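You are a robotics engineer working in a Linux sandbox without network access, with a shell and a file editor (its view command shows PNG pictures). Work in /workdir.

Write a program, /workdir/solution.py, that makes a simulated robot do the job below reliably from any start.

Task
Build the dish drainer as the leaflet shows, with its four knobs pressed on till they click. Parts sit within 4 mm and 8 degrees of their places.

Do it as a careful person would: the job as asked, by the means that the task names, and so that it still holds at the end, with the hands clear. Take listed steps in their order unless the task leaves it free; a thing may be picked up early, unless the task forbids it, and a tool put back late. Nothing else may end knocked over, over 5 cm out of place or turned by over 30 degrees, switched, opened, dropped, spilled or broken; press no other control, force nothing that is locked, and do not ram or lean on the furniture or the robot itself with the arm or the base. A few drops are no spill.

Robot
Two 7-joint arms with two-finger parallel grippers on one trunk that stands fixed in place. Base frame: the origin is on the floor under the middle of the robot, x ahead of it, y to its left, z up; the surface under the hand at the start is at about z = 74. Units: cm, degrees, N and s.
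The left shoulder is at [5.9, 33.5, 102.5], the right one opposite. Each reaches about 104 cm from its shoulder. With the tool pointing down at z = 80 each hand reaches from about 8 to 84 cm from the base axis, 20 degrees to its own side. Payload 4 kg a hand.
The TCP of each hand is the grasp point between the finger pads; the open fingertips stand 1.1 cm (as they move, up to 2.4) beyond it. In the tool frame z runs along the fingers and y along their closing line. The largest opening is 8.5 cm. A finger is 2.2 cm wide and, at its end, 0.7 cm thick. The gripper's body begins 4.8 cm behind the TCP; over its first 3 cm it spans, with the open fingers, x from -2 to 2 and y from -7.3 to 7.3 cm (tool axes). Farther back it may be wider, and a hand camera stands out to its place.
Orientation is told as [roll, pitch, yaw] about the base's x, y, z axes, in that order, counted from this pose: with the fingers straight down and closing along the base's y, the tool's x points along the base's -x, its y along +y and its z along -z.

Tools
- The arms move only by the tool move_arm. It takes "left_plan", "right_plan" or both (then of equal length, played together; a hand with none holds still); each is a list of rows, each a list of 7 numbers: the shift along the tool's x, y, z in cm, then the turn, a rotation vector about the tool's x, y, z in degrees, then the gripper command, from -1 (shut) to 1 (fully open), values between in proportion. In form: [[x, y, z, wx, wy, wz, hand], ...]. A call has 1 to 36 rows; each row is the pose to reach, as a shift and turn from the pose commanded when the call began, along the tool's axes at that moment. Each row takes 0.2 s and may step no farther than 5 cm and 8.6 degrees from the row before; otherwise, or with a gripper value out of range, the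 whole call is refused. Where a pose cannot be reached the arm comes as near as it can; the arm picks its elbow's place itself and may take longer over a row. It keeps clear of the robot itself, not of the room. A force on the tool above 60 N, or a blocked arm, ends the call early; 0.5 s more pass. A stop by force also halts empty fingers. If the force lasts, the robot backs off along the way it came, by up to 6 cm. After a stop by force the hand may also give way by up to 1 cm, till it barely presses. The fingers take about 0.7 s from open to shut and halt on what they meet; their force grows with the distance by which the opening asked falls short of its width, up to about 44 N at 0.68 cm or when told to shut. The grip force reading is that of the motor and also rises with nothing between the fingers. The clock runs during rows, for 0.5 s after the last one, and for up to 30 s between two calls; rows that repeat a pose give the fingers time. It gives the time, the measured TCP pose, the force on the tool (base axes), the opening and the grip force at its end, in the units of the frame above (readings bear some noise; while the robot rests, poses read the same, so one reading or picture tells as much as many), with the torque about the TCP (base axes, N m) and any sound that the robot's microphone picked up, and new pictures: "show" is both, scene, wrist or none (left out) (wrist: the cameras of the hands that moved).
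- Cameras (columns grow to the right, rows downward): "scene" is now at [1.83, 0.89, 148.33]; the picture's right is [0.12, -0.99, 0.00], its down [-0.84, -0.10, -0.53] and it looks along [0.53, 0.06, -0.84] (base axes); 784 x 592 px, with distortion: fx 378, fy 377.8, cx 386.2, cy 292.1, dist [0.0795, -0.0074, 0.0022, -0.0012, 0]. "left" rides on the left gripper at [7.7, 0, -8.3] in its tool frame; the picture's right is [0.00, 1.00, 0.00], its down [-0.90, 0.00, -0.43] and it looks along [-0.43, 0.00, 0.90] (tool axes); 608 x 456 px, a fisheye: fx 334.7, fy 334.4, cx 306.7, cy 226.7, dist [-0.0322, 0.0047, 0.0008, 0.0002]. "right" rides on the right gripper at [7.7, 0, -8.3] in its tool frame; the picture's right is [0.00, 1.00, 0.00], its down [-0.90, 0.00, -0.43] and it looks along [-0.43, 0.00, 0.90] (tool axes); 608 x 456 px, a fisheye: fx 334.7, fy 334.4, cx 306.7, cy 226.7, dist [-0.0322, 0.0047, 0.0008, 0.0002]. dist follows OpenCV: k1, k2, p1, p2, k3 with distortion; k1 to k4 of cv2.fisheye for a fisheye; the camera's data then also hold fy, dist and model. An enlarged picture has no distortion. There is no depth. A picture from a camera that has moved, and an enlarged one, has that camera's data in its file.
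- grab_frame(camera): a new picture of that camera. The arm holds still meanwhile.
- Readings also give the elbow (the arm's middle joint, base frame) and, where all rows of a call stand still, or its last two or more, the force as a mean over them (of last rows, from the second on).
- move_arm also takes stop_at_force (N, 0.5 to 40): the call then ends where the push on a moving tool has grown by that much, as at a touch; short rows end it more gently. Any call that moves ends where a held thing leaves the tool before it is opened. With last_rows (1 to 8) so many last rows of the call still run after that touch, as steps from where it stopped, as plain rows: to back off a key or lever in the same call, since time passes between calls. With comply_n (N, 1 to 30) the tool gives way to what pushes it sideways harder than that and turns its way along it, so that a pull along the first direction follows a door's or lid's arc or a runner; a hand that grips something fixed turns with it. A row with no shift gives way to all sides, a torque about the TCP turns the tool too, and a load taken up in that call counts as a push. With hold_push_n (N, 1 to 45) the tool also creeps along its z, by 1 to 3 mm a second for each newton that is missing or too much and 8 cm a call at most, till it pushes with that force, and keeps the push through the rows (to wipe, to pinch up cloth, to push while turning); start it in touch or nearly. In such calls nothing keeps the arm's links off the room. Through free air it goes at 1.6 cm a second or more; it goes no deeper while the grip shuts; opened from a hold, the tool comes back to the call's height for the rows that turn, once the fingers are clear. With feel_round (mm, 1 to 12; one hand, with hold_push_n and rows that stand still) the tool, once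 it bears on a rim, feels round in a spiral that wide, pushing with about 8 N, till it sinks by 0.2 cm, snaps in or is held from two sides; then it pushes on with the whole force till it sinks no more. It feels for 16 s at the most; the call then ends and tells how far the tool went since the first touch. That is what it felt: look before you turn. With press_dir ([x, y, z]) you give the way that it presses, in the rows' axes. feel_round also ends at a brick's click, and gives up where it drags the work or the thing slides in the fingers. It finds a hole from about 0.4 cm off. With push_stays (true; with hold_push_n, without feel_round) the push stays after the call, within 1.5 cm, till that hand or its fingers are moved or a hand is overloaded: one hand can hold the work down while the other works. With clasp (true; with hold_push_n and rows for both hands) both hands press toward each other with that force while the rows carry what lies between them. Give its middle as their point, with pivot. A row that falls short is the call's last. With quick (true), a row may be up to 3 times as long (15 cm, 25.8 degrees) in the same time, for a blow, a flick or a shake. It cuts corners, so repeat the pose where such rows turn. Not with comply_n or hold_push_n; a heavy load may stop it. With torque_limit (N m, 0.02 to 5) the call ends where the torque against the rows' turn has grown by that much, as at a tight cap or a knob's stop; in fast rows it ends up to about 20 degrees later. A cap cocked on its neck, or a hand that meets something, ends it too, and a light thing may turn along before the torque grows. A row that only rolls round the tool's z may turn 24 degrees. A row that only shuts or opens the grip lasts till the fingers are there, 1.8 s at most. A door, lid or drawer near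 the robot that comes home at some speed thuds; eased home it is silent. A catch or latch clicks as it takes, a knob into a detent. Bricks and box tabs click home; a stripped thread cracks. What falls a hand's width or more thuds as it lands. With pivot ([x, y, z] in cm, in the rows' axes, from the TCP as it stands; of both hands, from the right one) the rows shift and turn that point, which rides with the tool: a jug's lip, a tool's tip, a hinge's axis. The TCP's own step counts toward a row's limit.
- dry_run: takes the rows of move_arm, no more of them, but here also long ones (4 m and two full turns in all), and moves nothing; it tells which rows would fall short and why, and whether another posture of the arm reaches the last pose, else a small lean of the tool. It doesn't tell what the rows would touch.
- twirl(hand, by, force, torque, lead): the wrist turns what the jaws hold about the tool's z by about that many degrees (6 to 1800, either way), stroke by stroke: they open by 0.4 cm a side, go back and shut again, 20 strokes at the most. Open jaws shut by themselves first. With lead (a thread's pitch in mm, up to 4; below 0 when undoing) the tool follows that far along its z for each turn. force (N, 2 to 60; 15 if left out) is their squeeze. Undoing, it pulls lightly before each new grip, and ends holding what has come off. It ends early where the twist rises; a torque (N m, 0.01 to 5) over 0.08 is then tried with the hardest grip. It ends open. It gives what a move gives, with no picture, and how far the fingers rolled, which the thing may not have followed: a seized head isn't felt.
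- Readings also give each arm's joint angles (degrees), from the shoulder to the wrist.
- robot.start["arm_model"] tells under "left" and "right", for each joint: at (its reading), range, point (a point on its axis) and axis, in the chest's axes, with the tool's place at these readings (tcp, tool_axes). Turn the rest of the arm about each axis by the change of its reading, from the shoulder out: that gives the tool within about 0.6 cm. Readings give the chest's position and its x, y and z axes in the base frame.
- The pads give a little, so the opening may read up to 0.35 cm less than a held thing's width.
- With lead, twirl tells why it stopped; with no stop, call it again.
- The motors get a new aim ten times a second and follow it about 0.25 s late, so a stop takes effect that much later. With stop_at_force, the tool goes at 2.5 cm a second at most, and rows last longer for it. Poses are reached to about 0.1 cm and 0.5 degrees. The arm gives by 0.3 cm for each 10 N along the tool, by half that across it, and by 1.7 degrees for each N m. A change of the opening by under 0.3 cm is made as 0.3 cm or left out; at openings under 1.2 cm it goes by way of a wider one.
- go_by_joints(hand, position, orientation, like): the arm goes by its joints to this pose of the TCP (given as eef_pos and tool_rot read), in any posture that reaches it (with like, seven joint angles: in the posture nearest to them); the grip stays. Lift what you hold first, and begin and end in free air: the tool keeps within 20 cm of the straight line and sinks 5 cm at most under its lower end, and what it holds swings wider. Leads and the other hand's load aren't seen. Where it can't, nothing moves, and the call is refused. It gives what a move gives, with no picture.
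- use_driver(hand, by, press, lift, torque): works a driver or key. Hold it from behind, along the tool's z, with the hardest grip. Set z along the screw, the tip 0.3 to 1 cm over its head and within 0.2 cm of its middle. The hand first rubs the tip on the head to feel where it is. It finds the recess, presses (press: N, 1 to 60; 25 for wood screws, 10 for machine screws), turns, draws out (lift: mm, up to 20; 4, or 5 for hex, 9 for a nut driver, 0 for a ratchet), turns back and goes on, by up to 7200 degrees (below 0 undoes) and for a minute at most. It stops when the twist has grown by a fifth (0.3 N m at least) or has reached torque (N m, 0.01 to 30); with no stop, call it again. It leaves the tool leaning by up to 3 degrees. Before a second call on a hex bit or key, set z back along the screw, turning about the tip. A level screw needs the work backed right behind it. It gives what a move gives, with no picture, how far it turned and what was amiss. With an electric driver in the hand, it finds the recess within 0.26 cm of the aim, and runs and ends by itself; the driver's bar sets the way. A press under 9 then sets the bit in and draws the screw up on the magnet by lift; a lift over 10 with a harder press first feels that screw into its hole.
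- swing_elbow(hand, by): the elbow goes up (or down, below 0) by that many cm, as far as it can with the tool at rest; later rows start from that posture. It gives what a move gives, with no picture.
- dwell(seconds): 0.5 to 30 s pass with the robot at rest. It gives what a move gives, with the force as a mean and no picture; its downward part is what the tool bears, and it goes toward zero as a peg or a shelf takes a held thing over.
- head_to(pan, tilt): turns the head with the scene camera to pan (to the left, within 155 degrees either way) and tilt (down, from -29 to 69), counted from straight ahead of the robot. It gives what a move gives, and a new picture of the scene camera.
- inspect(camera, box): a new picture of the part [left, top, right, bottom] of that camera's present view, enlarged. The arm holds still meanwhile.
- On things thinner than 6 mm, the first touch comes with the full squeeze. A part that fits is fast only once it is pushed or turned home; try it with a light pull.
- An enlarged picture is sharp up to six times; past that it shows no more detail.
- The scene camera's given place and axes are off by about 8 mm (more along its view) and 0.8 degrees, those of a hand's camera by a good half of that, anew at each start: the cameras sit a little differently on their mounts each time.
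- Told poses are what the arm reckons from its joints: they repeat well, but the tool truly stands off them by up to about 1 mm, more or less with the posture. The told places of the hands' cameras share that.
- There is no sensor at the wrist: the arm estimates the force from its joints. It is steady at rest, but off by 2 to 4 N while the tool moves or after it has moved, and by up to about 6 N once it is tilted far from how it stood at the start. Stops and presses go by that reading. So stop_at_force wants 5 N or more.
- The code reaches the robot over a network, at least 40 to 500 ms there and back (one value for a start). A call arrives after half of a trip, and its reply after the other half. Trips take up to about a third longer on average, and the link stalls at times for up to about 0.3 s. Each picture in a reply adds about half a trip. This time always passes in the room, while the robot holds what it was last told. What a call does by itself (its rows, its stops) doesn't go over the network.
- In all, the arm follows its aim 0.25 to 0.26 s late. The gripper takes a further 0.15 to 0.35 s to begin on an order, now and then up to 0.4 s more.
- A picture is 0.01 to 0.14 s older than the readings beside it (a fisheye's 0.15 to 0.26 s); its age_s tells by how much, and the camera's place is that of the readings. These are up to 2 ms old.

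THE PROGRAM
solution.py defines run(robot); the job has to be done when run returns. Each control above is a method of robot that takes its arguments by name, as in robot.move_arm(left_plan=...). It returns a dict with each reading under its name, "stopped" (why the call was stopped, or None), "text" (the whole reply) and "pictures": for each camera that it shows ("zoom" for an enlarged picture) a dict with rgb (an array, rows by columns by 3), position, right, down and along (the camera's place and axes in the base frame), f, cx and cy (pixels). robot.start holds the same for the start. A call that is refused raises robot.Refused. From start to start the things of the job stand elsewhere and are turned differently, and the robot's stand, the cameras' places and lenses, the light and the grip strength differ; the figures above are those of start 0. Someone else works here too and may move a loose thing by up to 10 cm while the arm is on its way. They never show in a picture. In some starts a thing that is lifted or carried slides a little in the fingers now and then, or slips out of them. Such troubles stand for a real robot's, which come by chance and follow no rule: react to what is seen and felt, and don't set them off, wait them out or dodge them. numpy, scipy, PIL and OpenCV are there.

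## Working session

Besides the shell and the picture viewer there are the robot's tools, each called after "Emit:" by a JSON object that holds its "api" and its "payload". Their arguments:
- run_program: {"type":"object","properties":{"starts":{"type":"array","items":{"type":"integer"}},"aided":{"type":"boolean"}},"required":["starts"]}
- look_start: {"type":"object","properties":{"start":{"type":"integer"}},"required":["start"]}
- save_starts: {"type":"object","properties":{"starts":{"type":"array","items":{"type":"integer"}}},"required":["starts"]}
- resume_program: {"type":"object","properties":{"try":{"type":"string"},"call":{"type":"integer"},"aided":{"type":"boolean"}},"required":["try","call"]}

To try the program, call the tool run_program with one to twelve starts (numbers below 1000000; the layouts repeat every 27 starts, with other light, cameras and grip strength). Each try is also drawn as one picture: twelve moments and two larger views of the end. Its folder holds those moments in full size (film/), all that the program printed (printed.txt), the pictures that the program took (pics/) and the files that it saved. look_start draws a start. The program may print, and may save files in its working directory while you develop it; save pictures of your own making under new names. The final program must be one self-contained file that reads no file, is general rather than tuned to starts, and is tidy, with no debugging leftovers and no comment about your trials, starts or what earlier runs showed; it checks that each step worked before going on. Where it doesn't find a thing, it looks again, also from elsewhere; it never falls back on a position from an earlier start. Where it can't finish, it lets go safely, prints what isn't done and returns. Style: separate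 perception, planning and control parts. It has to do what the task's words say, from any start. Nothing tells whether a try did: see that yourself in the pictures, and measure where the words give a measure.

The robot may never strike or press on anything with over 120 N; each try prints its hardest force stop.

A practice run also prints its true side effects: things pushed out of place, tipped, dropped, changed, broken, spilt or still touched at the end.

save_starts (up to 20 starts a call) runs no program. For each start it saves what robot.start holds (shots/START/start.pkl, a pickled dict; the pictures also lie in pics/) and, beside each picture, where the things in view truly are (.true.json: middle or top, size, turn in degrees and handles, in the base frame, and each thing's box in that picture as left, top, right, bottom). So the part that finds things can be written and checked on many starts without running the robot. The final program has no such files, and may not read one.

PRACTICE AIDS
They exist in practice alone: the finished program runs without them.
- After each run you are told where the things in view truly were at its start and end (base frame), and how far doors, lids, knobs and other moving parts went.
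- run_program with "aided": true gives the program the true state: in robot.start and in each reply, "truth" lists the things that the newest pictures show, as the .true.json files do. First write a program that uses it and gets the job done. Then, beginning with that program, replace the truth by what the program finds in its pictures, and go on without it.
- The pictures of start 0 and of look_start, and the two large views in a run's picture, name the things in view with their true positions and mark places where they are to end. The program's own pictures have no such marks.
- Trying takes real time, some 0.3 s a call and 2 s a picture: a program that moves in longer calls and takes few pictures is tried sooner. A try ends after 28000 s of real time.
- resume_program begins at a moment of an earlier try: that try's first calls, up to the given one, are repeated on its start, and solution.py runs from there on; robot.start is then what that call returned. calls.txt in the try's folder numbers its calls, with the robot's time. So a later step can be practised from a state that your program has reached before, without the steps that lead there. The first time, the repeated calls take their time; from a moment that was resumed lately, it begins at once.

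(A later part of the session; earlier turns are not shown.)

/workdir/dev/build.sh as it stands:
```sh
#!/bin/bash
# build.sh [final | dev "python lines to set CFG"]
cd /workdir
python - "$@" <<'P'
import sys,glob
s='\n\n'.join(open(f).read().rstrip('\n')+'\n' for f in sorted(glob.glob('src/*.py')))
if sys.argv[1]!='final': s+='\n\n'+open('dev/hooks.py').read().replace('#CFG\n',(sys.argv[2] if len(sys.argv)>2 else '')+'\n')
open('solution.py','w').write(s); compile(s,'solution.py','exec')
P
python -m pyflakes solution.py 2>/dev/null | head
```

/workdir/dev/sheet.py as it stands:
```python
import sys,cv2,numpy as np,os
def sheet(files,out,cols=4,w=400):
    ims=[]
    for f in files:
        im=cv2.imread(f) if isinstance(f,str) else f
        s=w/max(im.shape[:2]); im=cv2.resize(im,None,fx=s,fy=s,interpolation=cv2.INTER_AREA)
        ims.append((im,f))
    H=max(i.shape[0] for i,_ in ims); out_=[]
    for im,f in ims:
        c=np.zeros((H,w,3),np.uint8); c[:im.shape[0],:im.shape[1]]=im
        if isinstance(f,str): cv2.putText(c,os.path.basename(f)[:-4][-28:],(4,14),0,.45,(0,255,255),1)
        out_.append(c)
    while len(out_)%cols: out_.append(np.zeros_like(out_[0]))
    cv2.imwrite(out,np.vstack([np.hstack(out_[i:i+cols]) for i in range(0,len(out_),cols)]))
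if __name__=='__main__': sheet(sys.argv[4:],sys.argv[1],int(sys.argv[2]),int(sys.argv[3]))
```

```bash
cd /workdir && cat src/80_handling.py src/90_job.py dev/hooks.py dev/lib.py
```

```text
# ======================================================================================
# Control: handling the parts
# ======================================================================================

class Carry:
    """One hand takes a part and sets it down in a place."""
    TRIES = 4

    def __init__(self, leg, rig, lookout, planner):
        self.leg, self.rig, self.lookout, self.planner = leg, rig, lookout, planner
        self.scene, self.part, self.grip = rig.scene, leg.part, leg.grip
        self.arm, self.camera = rig.arms[leg.side], rig.cameras[leg.side]
        self.held = inverse(leg.grip.tool)  # the part's pose in the tool frame

    def run(self):
        part, leg = self.part, self.leg
        part.pose = leg.pick.pose
        self.rig.park(but=self.arm)
        self.rehearse()
        self.approach()
        origin = part.place or Place(part.shape, self.scene.table, inverse(self.scene.table.pose) @ part.pose)
        pick = dataclasses.replace(leg.pick, pose=part.pose)
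        self.take(origin)
        try:
            self.deliver(leg.place, leg.put)
        except Slipped:
            raise
        except Mishap:
            self.shun(leg.put, 6)
            self.give_up(origin, pick)
            raise

    def shun(self, hold, cost):
        self.planner.shunned.append((self.arm.side, hold.pose @ self.grip.tool, cost))

    def track(self):
        self.part.pose = self.arm.pose @ self.held

    def tool_for(self, pose):
        return pose @ inverse(self.held)

    def rehearse(self):
        """Asks the robot whether the arm reaches both ends of the carry."""
        arm = self.arm
        for hold in (self.leg.pick, self.leg.put):
            tool = self.tool_for(hold.pose)
            path = crossing(arm.reach, arm.pose, arm.elbow, tool @ shift(0, 0, -APPROACH), tool[2, 3] + 10, 0)
            if not arm.can_follow(path[::-1 - len(path) // 30][::-1] + [tool, raised(tool, 3)]):
                self.shun(hold, np.inf)
                raise Mishap("the arm does not reach there")

    def look_at_part(self, shifts, turns):
        """Measures the part from the hand, and gives up the carry if it is not where it was."""
        part, before = self.part, self.part.pose
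        views = [self.camera.look(part.skin, 2), self.lookout.head.look(part.skin, 2)]
        views[0].doubt = 0.01
        if not self.lookout.confirm(part, views, shifts, turns) or part.shape.gap(part.pose, before) > 0.8:
            part.examined = False
            raise Mishap(f"the {part.shape.name} is not where it was")

    def approach(self):
        """Brings the open fingers round the part."""
        arm, part = self.arm, self.part
        try:
            self.rig.travel(arm, self.tool_for(part.pose) @ shift(0, 0, -APPROACH), self.leg.pick.opening)
        except Mishap:
            self.shun(self.leg.pick, 6)
            raise
        self.look_at_part((0.25, 0.25, 0.04), (0.3, 0.3, 1.0))
        tool = self.tool_for(part.pose)
        try:
            arm.go(tool @ shift(0, 0, 1.5 - APPROACH))
            arm.go(tool, step=0.5, stop_at_force=10)
            if not arm.is_at(tool, 0.35):
                self.shun(self.leg.pick, 4)
                part.examined = False
                raise Mishap("the fingers met something on their way")
            if not part.place:
                self.look_at_part((0.15, 0.15, 0.04), 0.3)
        except Mishap:
            self.back_off()
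            raise

    def back_off(self):
        self.arm.go(self.arm.pose @ shift(0, 0, -APPROACH))

    def withdraw(self):
        """Takes the hand away from a part that has slipped out of it."""
        self.arm.set_fingers(self.leg.pick.opening)
        self.arm.go(self.arm.reach.leaned_into_reach(raised(self.arm.pose, 12)), step=2.0)

    def take(self, origin):
        """Shuts the fingers on the part and lifts it out."""
        arm, part, pick = self.arm, self.part, self.leg.pick
        start = arm.pose
        arm.set_fingers(0)
        if -0.35 < arm.width - self.grip.width < 0.25:
            arm.held_width, part.place = arm.width, None
            self.held[[0, 2], 3] = (inverse(arm.pose) @ part.pose)[[0, 2], 3]
            lifted = arm.go(frame(pick.way_out * (origin.depth + 2.5)) @ start, step=0.5, stop_at_force=14)
            if lifted:
                return self.track()
            arm.go(start, step=0.5, stop_at_force=8)
        elif arm.width < 0.3:
            self.lookout.phantoms.append(Body(part.shape, part.pose))
        arm.set_fingers(pick.opening)
        self.back_off()
        self.shun(pick, 4)
        part.examined = False
        raise Mishap(f"the {part.shape.name} could not be taken")

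    def measure_in_hand(self, place):
        """Measures how the part sits in the hand, and gives the poses of the holder and of the posts below."""
        arm, part = self.arm, self.part
        posts = [self.scene.occupant(pin) for pin in place.pins]
        bodies = [part, place.holder, *posts] if place.depth else [part]
        pivot = frame(moved(part.pose, self.grip.anchor), arm.pose[:3, :3])
        guesses = [Guess(part.shape, part.pose, (0.2, 0.03, 0.35), 2.5 if part.shape is HOOP else (0.4, 2, 0.4), pivot)]
        guesses += [Guess(body.shape, body.pose, (0.12, 0.12, 0.04), (0, 0, 0.2)) for body in bodies[1:2]]
        guesses += [Guess(POST, post.pose, (0.1, 0.1, 0.04), (1, 1, 0)) for post in posts]
        points = np.vstack([part.skin, raised(place.pose, -2)[:3, 3]])
        views = [camera.look(points, 3) for camera in self.rig.cameras.values()]
        views[list(self.rig.cameras).index(arm.side)].doubt = 0.01
        sightings = measure(guesses, views, self.scene.solids(*bodies))
        if sightings[0].support < CONVINCING[part.shape]:
            guesses[0] = Guess(part.shape, part.pose, (0.6, 0.05, 0.6), (4 if part.shape is HOOP else 0.5, 10, 1), pivot)
            sightings = measure(guesses, views, self.scene.solids(*bodies))
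        if sightings[0].support >= CONVINCING[part.shape] - 0.1:
            self.held = inverse(arm.pose) @ sightings[0].pose
            self.track()
        return [sighting.pose for sighting in sightings[1:]] or [place.holder.pose]

    def deliver(self, place, hold):
        """Carries the part to a place, puts it in and lets go."""
        arm, spin = self.arm, inverse(place.pose) @ hold.pose
        hover = frame(hold.way_out * (place.depth + HOVER)) @ hold.pose
        self.rig.travel(arm, self.tool_for(hover), part=self.part)
        for attempt in range(self.TRIES):
            self.track()
            holder, *posts = self.measure_in_hand(place)
            aside = frame(rotation(120 * attempt * Z) @ X * (0.12 if attempt > 1 else 0))
            if self.insert(place, aside @ holder @ place.offset @ spin, [aside @ post for post in posts]):
                return self.let_go(hold)
            arm.go(self.tool_for(hover), step=1.0)
        raise Mishap(f"the {self.part.shape.name} does not go in")

    def insert(self, place, seated, posts):
        """Lowers the part till it bears, feeling for the hole if need be, and tells whether it is home."""
        arm, shape = self.arm, self.part.shape

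        def short():
            self.track()
            return self.part.middle[2] - moved(seated, shape.middle)[2]

        way = [self.tool_for(pose) for pose in way_in(shape, seated, place.depth, posts)]
        arm.heard_click = False
        arm.go(way[0], step=1.0)
        arm.go(*way[1:], step=0.25, stop_at_force=8)
        if short() > 0.65 * place.depth > 0 and shape is not RAIL:
            arm.press_down(10, feel_round=4)
        if shape is KNOB and posts and short() < 0.9:
            for force in (12, 30):
                arm.press_down(force)
            self.part.clicked = arm.heard_click
            return True
        if 0.3 < short() < 0.65 * place.depth:
            arm.press_down(12, comply_n=2)
        return short() < (0.35 if place.depth else 0.8)

    def let_go(self, hold):
        """Opens the fingers, backs off and checks where the part has come to stand."""
        self.track()
        part = self.part
        self.arm.set_fingers(hold.opening)
        self.back_off()
        views = [self.camera.look(part.skin, 2), self.lookout.head.look(part.skin, 2)]
        part.examined = self.lookout.confirm(part, views, 0.2, 1.5)
        rested = None if part.place else come_to_rest(part.shape, part.pose, self.scene)
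        part.pose = part.pose if rested is None else rested

    def give_up(self, origin, pick):
        """Takes the part back to where it came from, or else lowers it till it bears and lets it go."""
        self.track()
        try:
            self.deliver(origin, pick)
        except Slipped:
            raise
        except Mishap:
            self.arm.go(raised(self.arm.pose, self.scene.level - self.part.skin[:, 2].min()), step=0.5, stop_at_force=8)
            self.let_go(pick)


def press_home(knob, rig, planner):
    """Presses a knob that sits on its pin down with the shut fingers."""
    top = moved(knob.pose, KNOB_HEIGHT * Z) + (fingertip_reach(0) + 1.5) * Z
    tools = np.array([tool_pose(top, 0 * X, heading) for heading in range(0, 360, 15)])
    choices = [(cost, side, tool) for side in rig.arms for cost, tool in zip(planner.effort(side, tools), tools)
               if np.isfinite(cost) and has_room(rig.scene.obstacles(), [tool], 0)]
    if not choices:
        raise Stuck("no hand reaches a knob from above")
    _, side, tool = min(choices, key=lambda choice: choice[0])
    arm = rig.arms[side]
    rig.park(but=arm)
    rig.travel(arm, raised(tool, 2), 0)
    arm.heard_click = False
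    arm.go(tool)
    arm.go(raised(tool, -2.2), step=0.25, stop_at_force=8)
    for force in (20, 38):
        arm.press_down(force)
    top_height = arm.pose[2, 3] - fingertip_reach(0)
    arm.go(raised(tool, 4))
    knob.clicked = arm.heard_click or abs(top_height - moved(knob.place.pose, KNOB_HEIGHT * Z)[2]) < 0.2
    knob.examined = knob.clicked
# ======================================================================================
# Control: the job
# ======================================================================================

class Job:
    """Follows the leaflet step by step, and puts right what goes wrong on the way."""
    TABLE_HEIGHT = 74.0  # roughly; it is measured with the board
    MOST_ACTIONS = 110

    def __init__(self, robot):
        self.scene = Scene(self.TABLE_HEIGHT)
        self.rig = Rig(robot, self.scene)
        self.lookout = Lookout(self.rig, self.scene)
        self.planner = Planner(self.scene, {side: arm.reach for side, arm in self.rig.arms.items()})
        self.lost_near = {}    # for a shape, where a part of it was last known to be
        self.freeing = None    # the part for which others are being moved away
        self.cleared = set()   # the steps before which the knobs have been given room

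    def survey(self):
        self.rig.open_the_view()
        self.lookout.calibrate_cameras()
        self.lookout.take_stock()

    def build(self):
        for _ in range(self.MOST_ACTIONS):
            with contextlib.suppress(Mishap):
                if self.advance():
                    return
        raise Stuck("too much has gone wrong")

    def advance(self):
        """Does the next thing that is due, and tells whether the drainer is finished."""
        scene = self.scene
        unfinished = scene.unfinished()
        doubtful = [part for part in scene.parts if part.place in scene.seats and not part.examined]
        if doubtful:
            return self.examine(doubtful[0])
        if not unfinished:
            self.lookout.review()
            return not scene.unfinished() and all(part.examined for part in scene.parts)
        shape = unfinished[0].shape
        seats = [seat for seat in unfinished if seat.shape is shape]
        unpressed = [scene.occupant(seat) for seat in seats if scene.occupant(seat)]
        if unpressed:
            return press_home(unpressed[0], self.rig, self.planner)
        self.lookout.follow_cups()
        if scene.missing(shape):
            return self.lookout.find(shape, self.lost_near.get(shape))
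        self.lookout.follow_board()
        if shape in (POST, RAIL) and shape not in self.cleared:
            return self.free_knobs(shape)
        parts = [part for part in scene.of_shape(shape) if part.place not in scene.seats]
        leg = None if self.freeing else self.planner.next_leg(parts, seats)
        if leg:
            return self.carry(leg)
        return self.make_room(parts, seats)

    def examine(self, part):
        self.lost_near[part.shape] = part.middle
        self.lookout.examine(part)

    def carry(self, leg):
        """Carries out a leg, once its part has been seen from near by."""
        if not leg.part.examined:
            return self.examine(leg.part)
        carry = Carry(leg, self.rig, self.lookout, self.planner)
        try:
            carry.run()
        except Slipped:
            carry.track()
            self.scene.parts.remove(leg.part)
            self.lost_near[leg.part.shape] = leg.part.middle
            carry.withdraw()
            self.lookout.review(leg.part.middle)

    def free_knobs(self, shape):
        """Moves a knob away that the drainer's frame would put out of reach."""
        board = self.scene.board
        for knob in self.scene.of_shape(KNOB):
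            if board.solids.distance(knob.skin, 9).min() < 6:
                if not knob.examined:
                    return self.examine(knob)
                leg = self.planner.hemmed_in(knob) and self.planner.aside(knob, board.skin, 8)
                if leg:
                    return self.carry(leg)
        self.cleared.add(shape)

    def make_room(self, parts, seats):
        """No part can go to its seat as things lie: looks at them again, or moves what is in the way."""
        scene, planner = self.scene, self.planner
        unseen = [part for part in parts if not part.examined]
        if unseen:
            return self.examine(unseen[0])
        raise Stuck(f"no hand can bring a {seats[0].shape.name} to its place")

    def finish(self, trouble):
        """Leaves the hands empty and clear, and tells what is not done."""
        with contextlib.suppress(Mishap):
            self.rig.park()
        undone = collections.Counter(seat.shape.name for seat in self.scene.unfinished())
        if trouble:
            listed = ", ".join(f"{count} x {name}" for name, count in undone.items()) or "the whole drainer"
            print(f"Stopped because {trouble}. Not done: {listed}.")
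        else:
            print("The drainer is built, and its four knobs have clicked.")


def run(robot):
    job, trouble = Job(robot), None
    try:
        job.survey()
        job.build()
    except (Stuck, Mishap, robot.Refused) as error:
        trouble = error
    job.finish(trouble)
# ---- DEV ONLY: logging, truth comparison, state dumps, injected drops
import pickle,time,builtins,os,traceback,json
CFG=dict(save_views=True,drops=None,state=None,stop_after=None)
#CFG
np.set_printoptions(precision=2,suppress=True,linewidth=200)
def log(*a):
    with open('out.txt','a') as f: builtins.print(f'{TAP.n:4d} {time.time()-TAP.t0:5.0f}',' '*TAP.depth,*a,file=f)
SHAPES={s.name:s for s in (TABLE,BOARD,HOOP_TRAY,POST_TRAY,LEAFLET,HOOP,CUP,POST,RAIL,KNOB)}
class Pk(pickle.Pickler):
    def persistent_id(s,o):
        if isinstance(o,Shape): return ('shape',o.name)
        if isinstance(o,Tap): return ('tap',)
        if isinstance(o,type) and globals().get(o.__name__) is o: return ('cls',o.__name__)
class Upk(pickle.Unpickler):
    def persistent_load(s,p): return SHAPES[p[1]] if p[0]=='shape' else TAP if p[0]=='tap' else globals()[p[1]]
class Tap:
    def __init__(s,robot): s.r=robot; s.start=robot.start; s.Refused=robot.Refused; s.n=0; s.t0=time.time(); s.depth=0; s.truth=[]; s.pic=None; s.carry=None
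    def __getattr__(s,name):
        f=getattr(s.r,name)
        def g(**kw):
            r=f(**kw); s.n+=1
            if r.get('truth'): s.truth=r['truth']
            if name=='inspect': s.pic=r['pictures']['zoom']
            ex=[l[:170] for l in r['text'].split('\n') if not l.startswith(('left_','right_','time','chest','head','truth'))]
            if name!='inspect' and (r.get('stopped') or 'short' in r['text'] or r.get('heard') or 'hold_push_n' in kw):
                sd='left' if 'left_plan' in kw else 'right'; log('  >',name,{k:v for k,v in kw.items() if 'plan' not in k and k!='press_dir'},r.get(sd+'_eef_pos'),r.get(sd+'_wrist_force'),ex)
            return r
        return g
NAMES={'hoop':'plate hoop','cup':'cutlery cup','post':'corner post','rail':'side rail','knob':'post knob','board':'drip board'}
def sp(shape,pose):
    m=moved(pose,shape.middle); s=f"{shape.name} {m} tilt {angle(pose[:3,2],Z):.1f}"
    T=[t for t in TAP.truth if t['name']==NAMES.get(shape.name)]
    if T:
        t=min(T,key=lambda t:np.linalg.norm(m-t['centre'])); s+=f" [err {m-t['centre']} t{t['tilt']}]"
    return s
def fmt(o):
    if isinstance(o,Body): return sp(o.shape,o.pose)+(' placed' if getattr(o,'place',None) else '')
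    if isinstance(o,Sighting): return f"S({o.pose[:3,3]} up {o.pose[2,:3]} sup {o.support:.2f} ev {o.evidence:.0f} seen {o.seen:.1f})"
    if isinstance(o,Leg): return f"Leg({fmt(o.part)} {o.side} grip {GRIPS[o.part.shape].index(o.grip)} tilt {angle((o.pick.pose@o.grip.tool)[:3,2],-Z):.0f}/{angle((o.put.pose@o.grip.tool)[:3,2],-Z):.0f} -> {o.put.pose[:3,3]} d{o.place.depth} cost {o.cost:.1f})"
    if isinstance(o,Shape): return o.name
    if isinstance(o,(list,tuple)) and o and isinstance(o[0],Sighting): return ' '.join(map(fmt,o[:3]))
    if isinstance(o,(bool,np.bool_,float,str)) or (isinstance(o,np.ndarray) and o.size==3): return str(o)
    return ''
def trace(owner,name,before=True,after=None):
    f=getattr(owner,name) if owner else globals()[name]
    def g(*a,**k):
        if before: log(name,*filter(None,map(fmt,a)))
        TAP.depth+=1
        try: r=f(*a,**k)
        except Exception as e:
            TAP.depth-=1
            if not getattr(e,'logged',0): log(name,'!!',type(e).__name__,e); e.logged=1
            raise
        TAP.depth-=1
        t=after(r,*a) if after else fmt(r)
        if t: log(name,'=',t)
        return r
    setattr(owner,name,g) if owner else globals().__setitem__(name,g)
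def dump(name,o):
    os.makedirs('d',exist_ok=True)
    with open(f'd/{name}.pkl','wb') as f: Pk(f).dump(o)
_look=Camera.look
def look(s,points,margin):
    v=_look(s,points,margin); v.n=TAP.n; v.cam=s.name
    if CFG['save_views']:
        os.makedirs('d',exist_ok=True); cv2.imwrite(f'd/v{TAP.n}.jpg',TAP.pic['rgb'][...,::-1],[1,95])
        dump(f'v{TAP.n}',dict(pic={k:x for k,x in TAP.pic.items() if k!='rgb'},pose=v.pose,S=v.robot_solids,white=s.white,cam=s.name,truth=TAP.truth,parts=[(p.shape,p.pose) for p in JOB.scene.parts]))
    return v
Camera.look=look
_measure=measure; LAST=[]
def measure(g,v,s):
    r=_measure(g,v,s); LAST[:]=[(q,x) for q,x in zip(g,r)]; return r
def last(): return ' | '.join(f"{q.shape.name} {q.value*q.spread} sup {x.support:.2f} seen {x.seen:.1f}" for q,x in LAST)
for o,n in ((Lookout,'find'),(Lookout,'sight'),(Lookout,'review'),(Job,'carry'),(Carry,'give_up'),(None,'press_home'),(Job,'make_room')): trace(o,n)
trace(None,'locate',False,lambda r,*a:f"{a[0].name} {len(a[1])} views {[v.n for v in a[2]]} {fmt(r)}")
trace(Lookout,'examine',True,lambda r,s,p:fmt(p) if p in s.scene.parts else 'gone')
trace(Lookout,'confirm',False,lambda r,s,p,*a:f"{r} {fmt(p)} {last()}")
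trace(Carry,'measure_in_hand',False,lambda r,s,p:f"{fmt(s.part)} {last()}")
trace(Carry,'insert',False,lambda r,s,p,seated,posts:f"{r} off {s.part.middle-moved(seated,s.part.shape.middle)} click {s.part.clicked}")
trace(Carry,'take',False,lambda r,s,o:f"width {s.arm.width}")
trace(Job,'advance',False,lambda r,*a:'')
trace(Lookout,'take_stock',False,lambda r,s:'\n   '.join(fmt(b) for b in [s.scene.board,s.scene.leaflet,*s.scene.trays,*s.scene.of_shape(CUP),*s.scene.of_shape(KNOB)] if b)+f' bare {len(s.scene.bare_spots)}')
_adv=Job.advance
def advance(s):
    fm=s.lookout.first_map; s.lookout.first_map=None; dump(f's{TAP.n}',s); s.lookout.first_map=fm
    if not os.path.exists('d/map.pkl'): dump('map',fm)
    if CFG['stop_after'] and CFG['stop_after'](s): raise Stuck('dev stop')
    return _adv(s)
Job.advance=advance
_init=Job.__init__
def init(s,robot):
    global JOB; JOB=s
    if not CFG['state']: return _init(s,robot)
    run_,n=CFG['state']; s.__dict__=Upk(open(f'/workdir/runs/{run_}/d/s{n}.pkl','rb')).load().__dict__; TAP.n=n
    s.lookout.first_map=Upk(open(f'/workdir/runs/{run_}/d/map.pkl','rb')).load(); Job.survey=lambda s:None
Job.__init__=init
_run=run
def run(robot):
    global TAP; TAP=Tap(robot)
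    try: _run(TAP)
    except Exception: log(traceback.format_exc()); builtins.print('CRASH',traceback.format_exc()[-300:])
    log('END',[(s.shape.name,np.round(s.miss(JOB.scene.occupant(s).pose),1).tolist()) for s in JOB.scene.seats if JOB.scene.occupant(s) and s.miss(JOB.scene.occupant(s).pose)[0]>.25])
    builtins.print('calls',TAP.n,'secs',round(time.time()-TAP.t0))
import glob,sys,json,pickle,time
_src=''.join(open(f).read()+'\n\n' for f in sorted(glob.glob('/workdir/src/*.py')))
open('/tmp/_sol.py','w').write(_src)
exec(compile(_src,'/tmp/_sol.py','exec'))
sys.path.insert(0,'/workdir/dev')
from sheet import sheet
np.set_printoptions(precision=3,suppress=True,linewidth=180)
def told(p):
    u,_,vt=np.linalg.svd(np.array([p['right'],p['down'],p['along']],float).T); return frame(p['position'],u@vt)
def loadpic(f):
    d=json.load(open(f[:-4]+'.json')); d['rgb']=cv2.imread(f)[...,::-1].copy(); return d
def rgb_of(v):
    l,g,w=v.shades.transpose(2,0,1); r=l-g/3+2*w/3
    return np.clip(np.exp(np.dstack([r-2*w,r+g,r]))-12,0,255).astype(np.uint8)
def overlay(v,items,solids=None,scale=1,gain=1.3):
    im=cv2.resize(np.clip(rgb_of(v)*gain,0,255).astype(np.uint8),None,fx=scale,fy=scale,interpolation=cv2.INTER_CUBIC)
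    for k,(s,p) in enumerate(items):
        o=v.visible(s,p,sum((a.solids.at(b) for j,(a,b) in enumerate(items) if j!=k),solids or Solids()))
        for u,c in zip(v.project(o.points),o.cues):
            x,y=np.round((u+.5)*scale-.5).astype(int); im[y,x:x+1+(scale>1)]=[(0,0,255),(255,0,255),(255,255,0),(0,255,255)][c[0]]
    return im
def yaw_of(p): return np.degrees(np.arctan2(p[1,0],p[0,0]))
def show(p): return f'{p[:3,3].round(2)} yaw {yaw_of(p):.1f} tilt {angle(p[:3,2],Z):.1f}'
def loadrun(run):
    out=[]
    for tag,c,pic,pose,rs,truth,arms in pickle.load(open(run+'/data.pkl','rb')):
        S=Solids(rs['poses'],rs['halves'],rs['rounds']); out.append(dict(tag=tag,cam=c,pic=pic,pose=pose,S=S,truth=truth,arms=arms))
    return out
def mkview(d,corr=None): 
    v=View(d['pic'],d['pose']@(corr[d['cam']] if corr else np.eye(4)),d['S']); return v
RUNS=sorted(glob.glob('/workdir/runs/01[012]_*'))
CAL=pickle.load(open('/workdir/dev/cal.pkl','rb'))
KIND={'plate hoop':HOOP,'cutlery cup':CUP,'corner post':POST,'side rail':RAIL,'post knob':KNOB}
HALF={'hoop':4.05,'cup':4.25,'post':5,'rail':.5,'knob':.9}
def tpose(t):
    s=KIND[t['name']]; yaw=t['yaw']+(90 if s is HOOP else 0)
    return s,frame(np.array(t['centre'])-HALF[s.name]*Z,rotation(yaw*Z))
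def bgr(d): return d['pic']['rgb'][...,::-1].copy()
```

```bash
cd /workdir && dev/build.sh dev && echo built
```

```text
built
```

Emit:
{"api": "run_program", "payload": {"starts": [2,3], "aided": true}}

```text
start 2: the program ran to its end; ended at 765 s after 543 calls; force stops 0; side effects: none; picture: runs/013_start2/film.png
truly, at the start (base frame, cm): drip board middle [48.0, 7.6, 75.9], turned -93.0 degrees; plate hoop middle [37.7, 48.2, 79.3], turned -88.0 degrees; plate hoop middle [37.9, 43.7, 79.3], turned -88.0 degrees; plate hoop middle [38.1, 39.2, 79.3], turned -88.0 degrees; plate hoop middle [38.3, 34.7, 79.3], turned -88.0 degrees; plate hoop middle [38.5, 30.2, 79.3], turned -88.0 degrees; cutlery cup middle [32.7, 57.5, 78.2], turned 124.0 degrees; cutlery cup middle [53.8, 29.2, 79.4], turned 36.0 degrees; corner post middle [34.4, -13.8, 80.2], turned -91.0 degrees; corner post middle [41.4, -13.8, 80.2], turned -91.0 degrees; corner post middle [48.4, -13.9, 80.2], turned -91.0 degrees; corner post middle [55.4, -14.0, 80.2], turned -91.0 degrees; side rail middle [44.8, -26.4, 76.5], turned -1.0 degrees; side rail middle [44.8, -32.2, 76.5], turned -1.0 degrees; post knob middle [28.0, 10.8, 74.9], turned -25.0 degrees; post knob middle [43.3, -40.7, 74.9], turned 172.0 degrees
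truly, at the end (base frame, cm): drip board middle [48.0, 7.6, 75.9], turned -93.0 degrees; plate hoop middle [48.5, 19.4, 79.7], turned -93.0 degrees; plate hoop middle [48.4, 16.2, 79.7], turned -92.0 degrees; plate hoop middle [48.3, 13.0, 79.7], turned -93.0 degrees; plate hoop middle [48.1, 9.8, 79.7], turned -93.0 degrees; plate hoop middle [48.0, 6.7, 79.7], turned -92.0 degrees; cutlery cup middle [44.1, -0.4, 79.8], turned 80.0 degrees; cutlery cup middle [51.2, -0.9, 79.8], turned 3.0 degrees; corner post middle [38.2, -5.7, 80.6], turned -93.0 degrees; corner post middle [39.5, 21.8, 80.6], turned -78.0 degrees; corner post middle [57.8, 21.0, 80.6], turned -66.0 degrees; corner post middle [56.6, -6.6, 80.6], turned -93.0 degrees; side rail middle [57.2, 7.2, 83.9], turned 88.0 degrees; side rail middle [38.8, 8.1, 83.9], turned 88.0 degrees; post knob middle [57.8, 21.0, 85.3], turned 9.0 degrees; post knob middle [38.2, -5.7, 85.3], turned -149.0 degrees
The drainer is built, and its four knobs have clicked.
calls 543 secs 782

start 3: the program ran to its end; ended at 952 s after 592 calls; force stops 0; side effects: none; picture: runs/013_start3/film.png
truly, at the start (base frame, cm): drip board middle [50.9, 4.2, 75.9], turned -96.0 degrees; plate hoop middle [43.5, 45.0, 79.3], turned -92.0 degrees; plate hoop middle [43.4, 40.5, 79.3], turned -92.0 degrees; plate hoop middle [43.2, 36.0, 79.3], turned -92.0 degrees; plate hoop middle [43.1, 31.5, 79.3], turned -92.0 degrees; plate hoop middle [42.9, 27.0, 79.3], turned -92.0 degrees; cutlery cup middle [56.2, 50.9, 78.2], turned -60.0 degrees; cutlery cup middle [53.8, 33.4, 79.4], turned 45.0 degrees; corner post middle [39.4, -18.5, 80.2], turned -90.0 degrees; corner post middle [46.4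, -18.5, 80.2], turned -90.0 degrees; corner post middle [53.4, -18.5, 80.2], turned -90.0 degrees; corner post middle [60.4, -18.5, 80.2], turned -90.0 degrees; side rail middle [49.9, -31.0, 76.5], turned 0.0 degrees; side rail middle [49.9, -36.8, 76.5], turned 0.0 degrees; post knob middle [33.0, -11.9, 74.9], turned 44.0 degrees; post knob middle [68.2, -24.4, 74.9], turned -157.0 degrees
truly, at the end (base frame, cm): drip board middle [50.9, 4.2, 75.9], turned -96.0 degrees; plate hoop middle [52.0, 15.9, 79.7], turned -96.0 degrees; plate hoop middle [51.7, 12.8, 79.7], turned -96.0 degrees; plate hoop middle [51.5, 9.6, 79.7], turned -96.0 degrees; plate hoop middle [51.1, 6.4, 79.7], turned -96.0 degrees; plate hoop middle [50.8, 3.2, 79.7], turned -95.0 degrees; cutlery cup middle [46.5, -3.7, 79.8], turned -101.0 degrees; cutlery cup middle [53.7, -4.4, 79.8], turned 26.0 degrees; corner post middle [43.1, 18.9, 80.6], turned -80.0 degrees; corner post middle [61.5, 17.0, 80.6], turned -65.0 degrees; corner post middle [40.4, -8.7, 80.6], turned -65.0 degrees; corner post middle [58.7, -10.4, 80.6], turned -81.0 degrees; side rail middle [60.0, 3.3, 83.9], turned 84.0 degrees; side rail middle [41.8, 5.1, 83.9], turned 84.0 degrees; post knob middle [61.5, 17.0, 85.3], turned 57.0 degrees; post knob middle [43.1, 18.9, 85.3], turned -110.0 degrees
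The drainer is built, and its four knobs have clicked.
calls 592 secs 952
```

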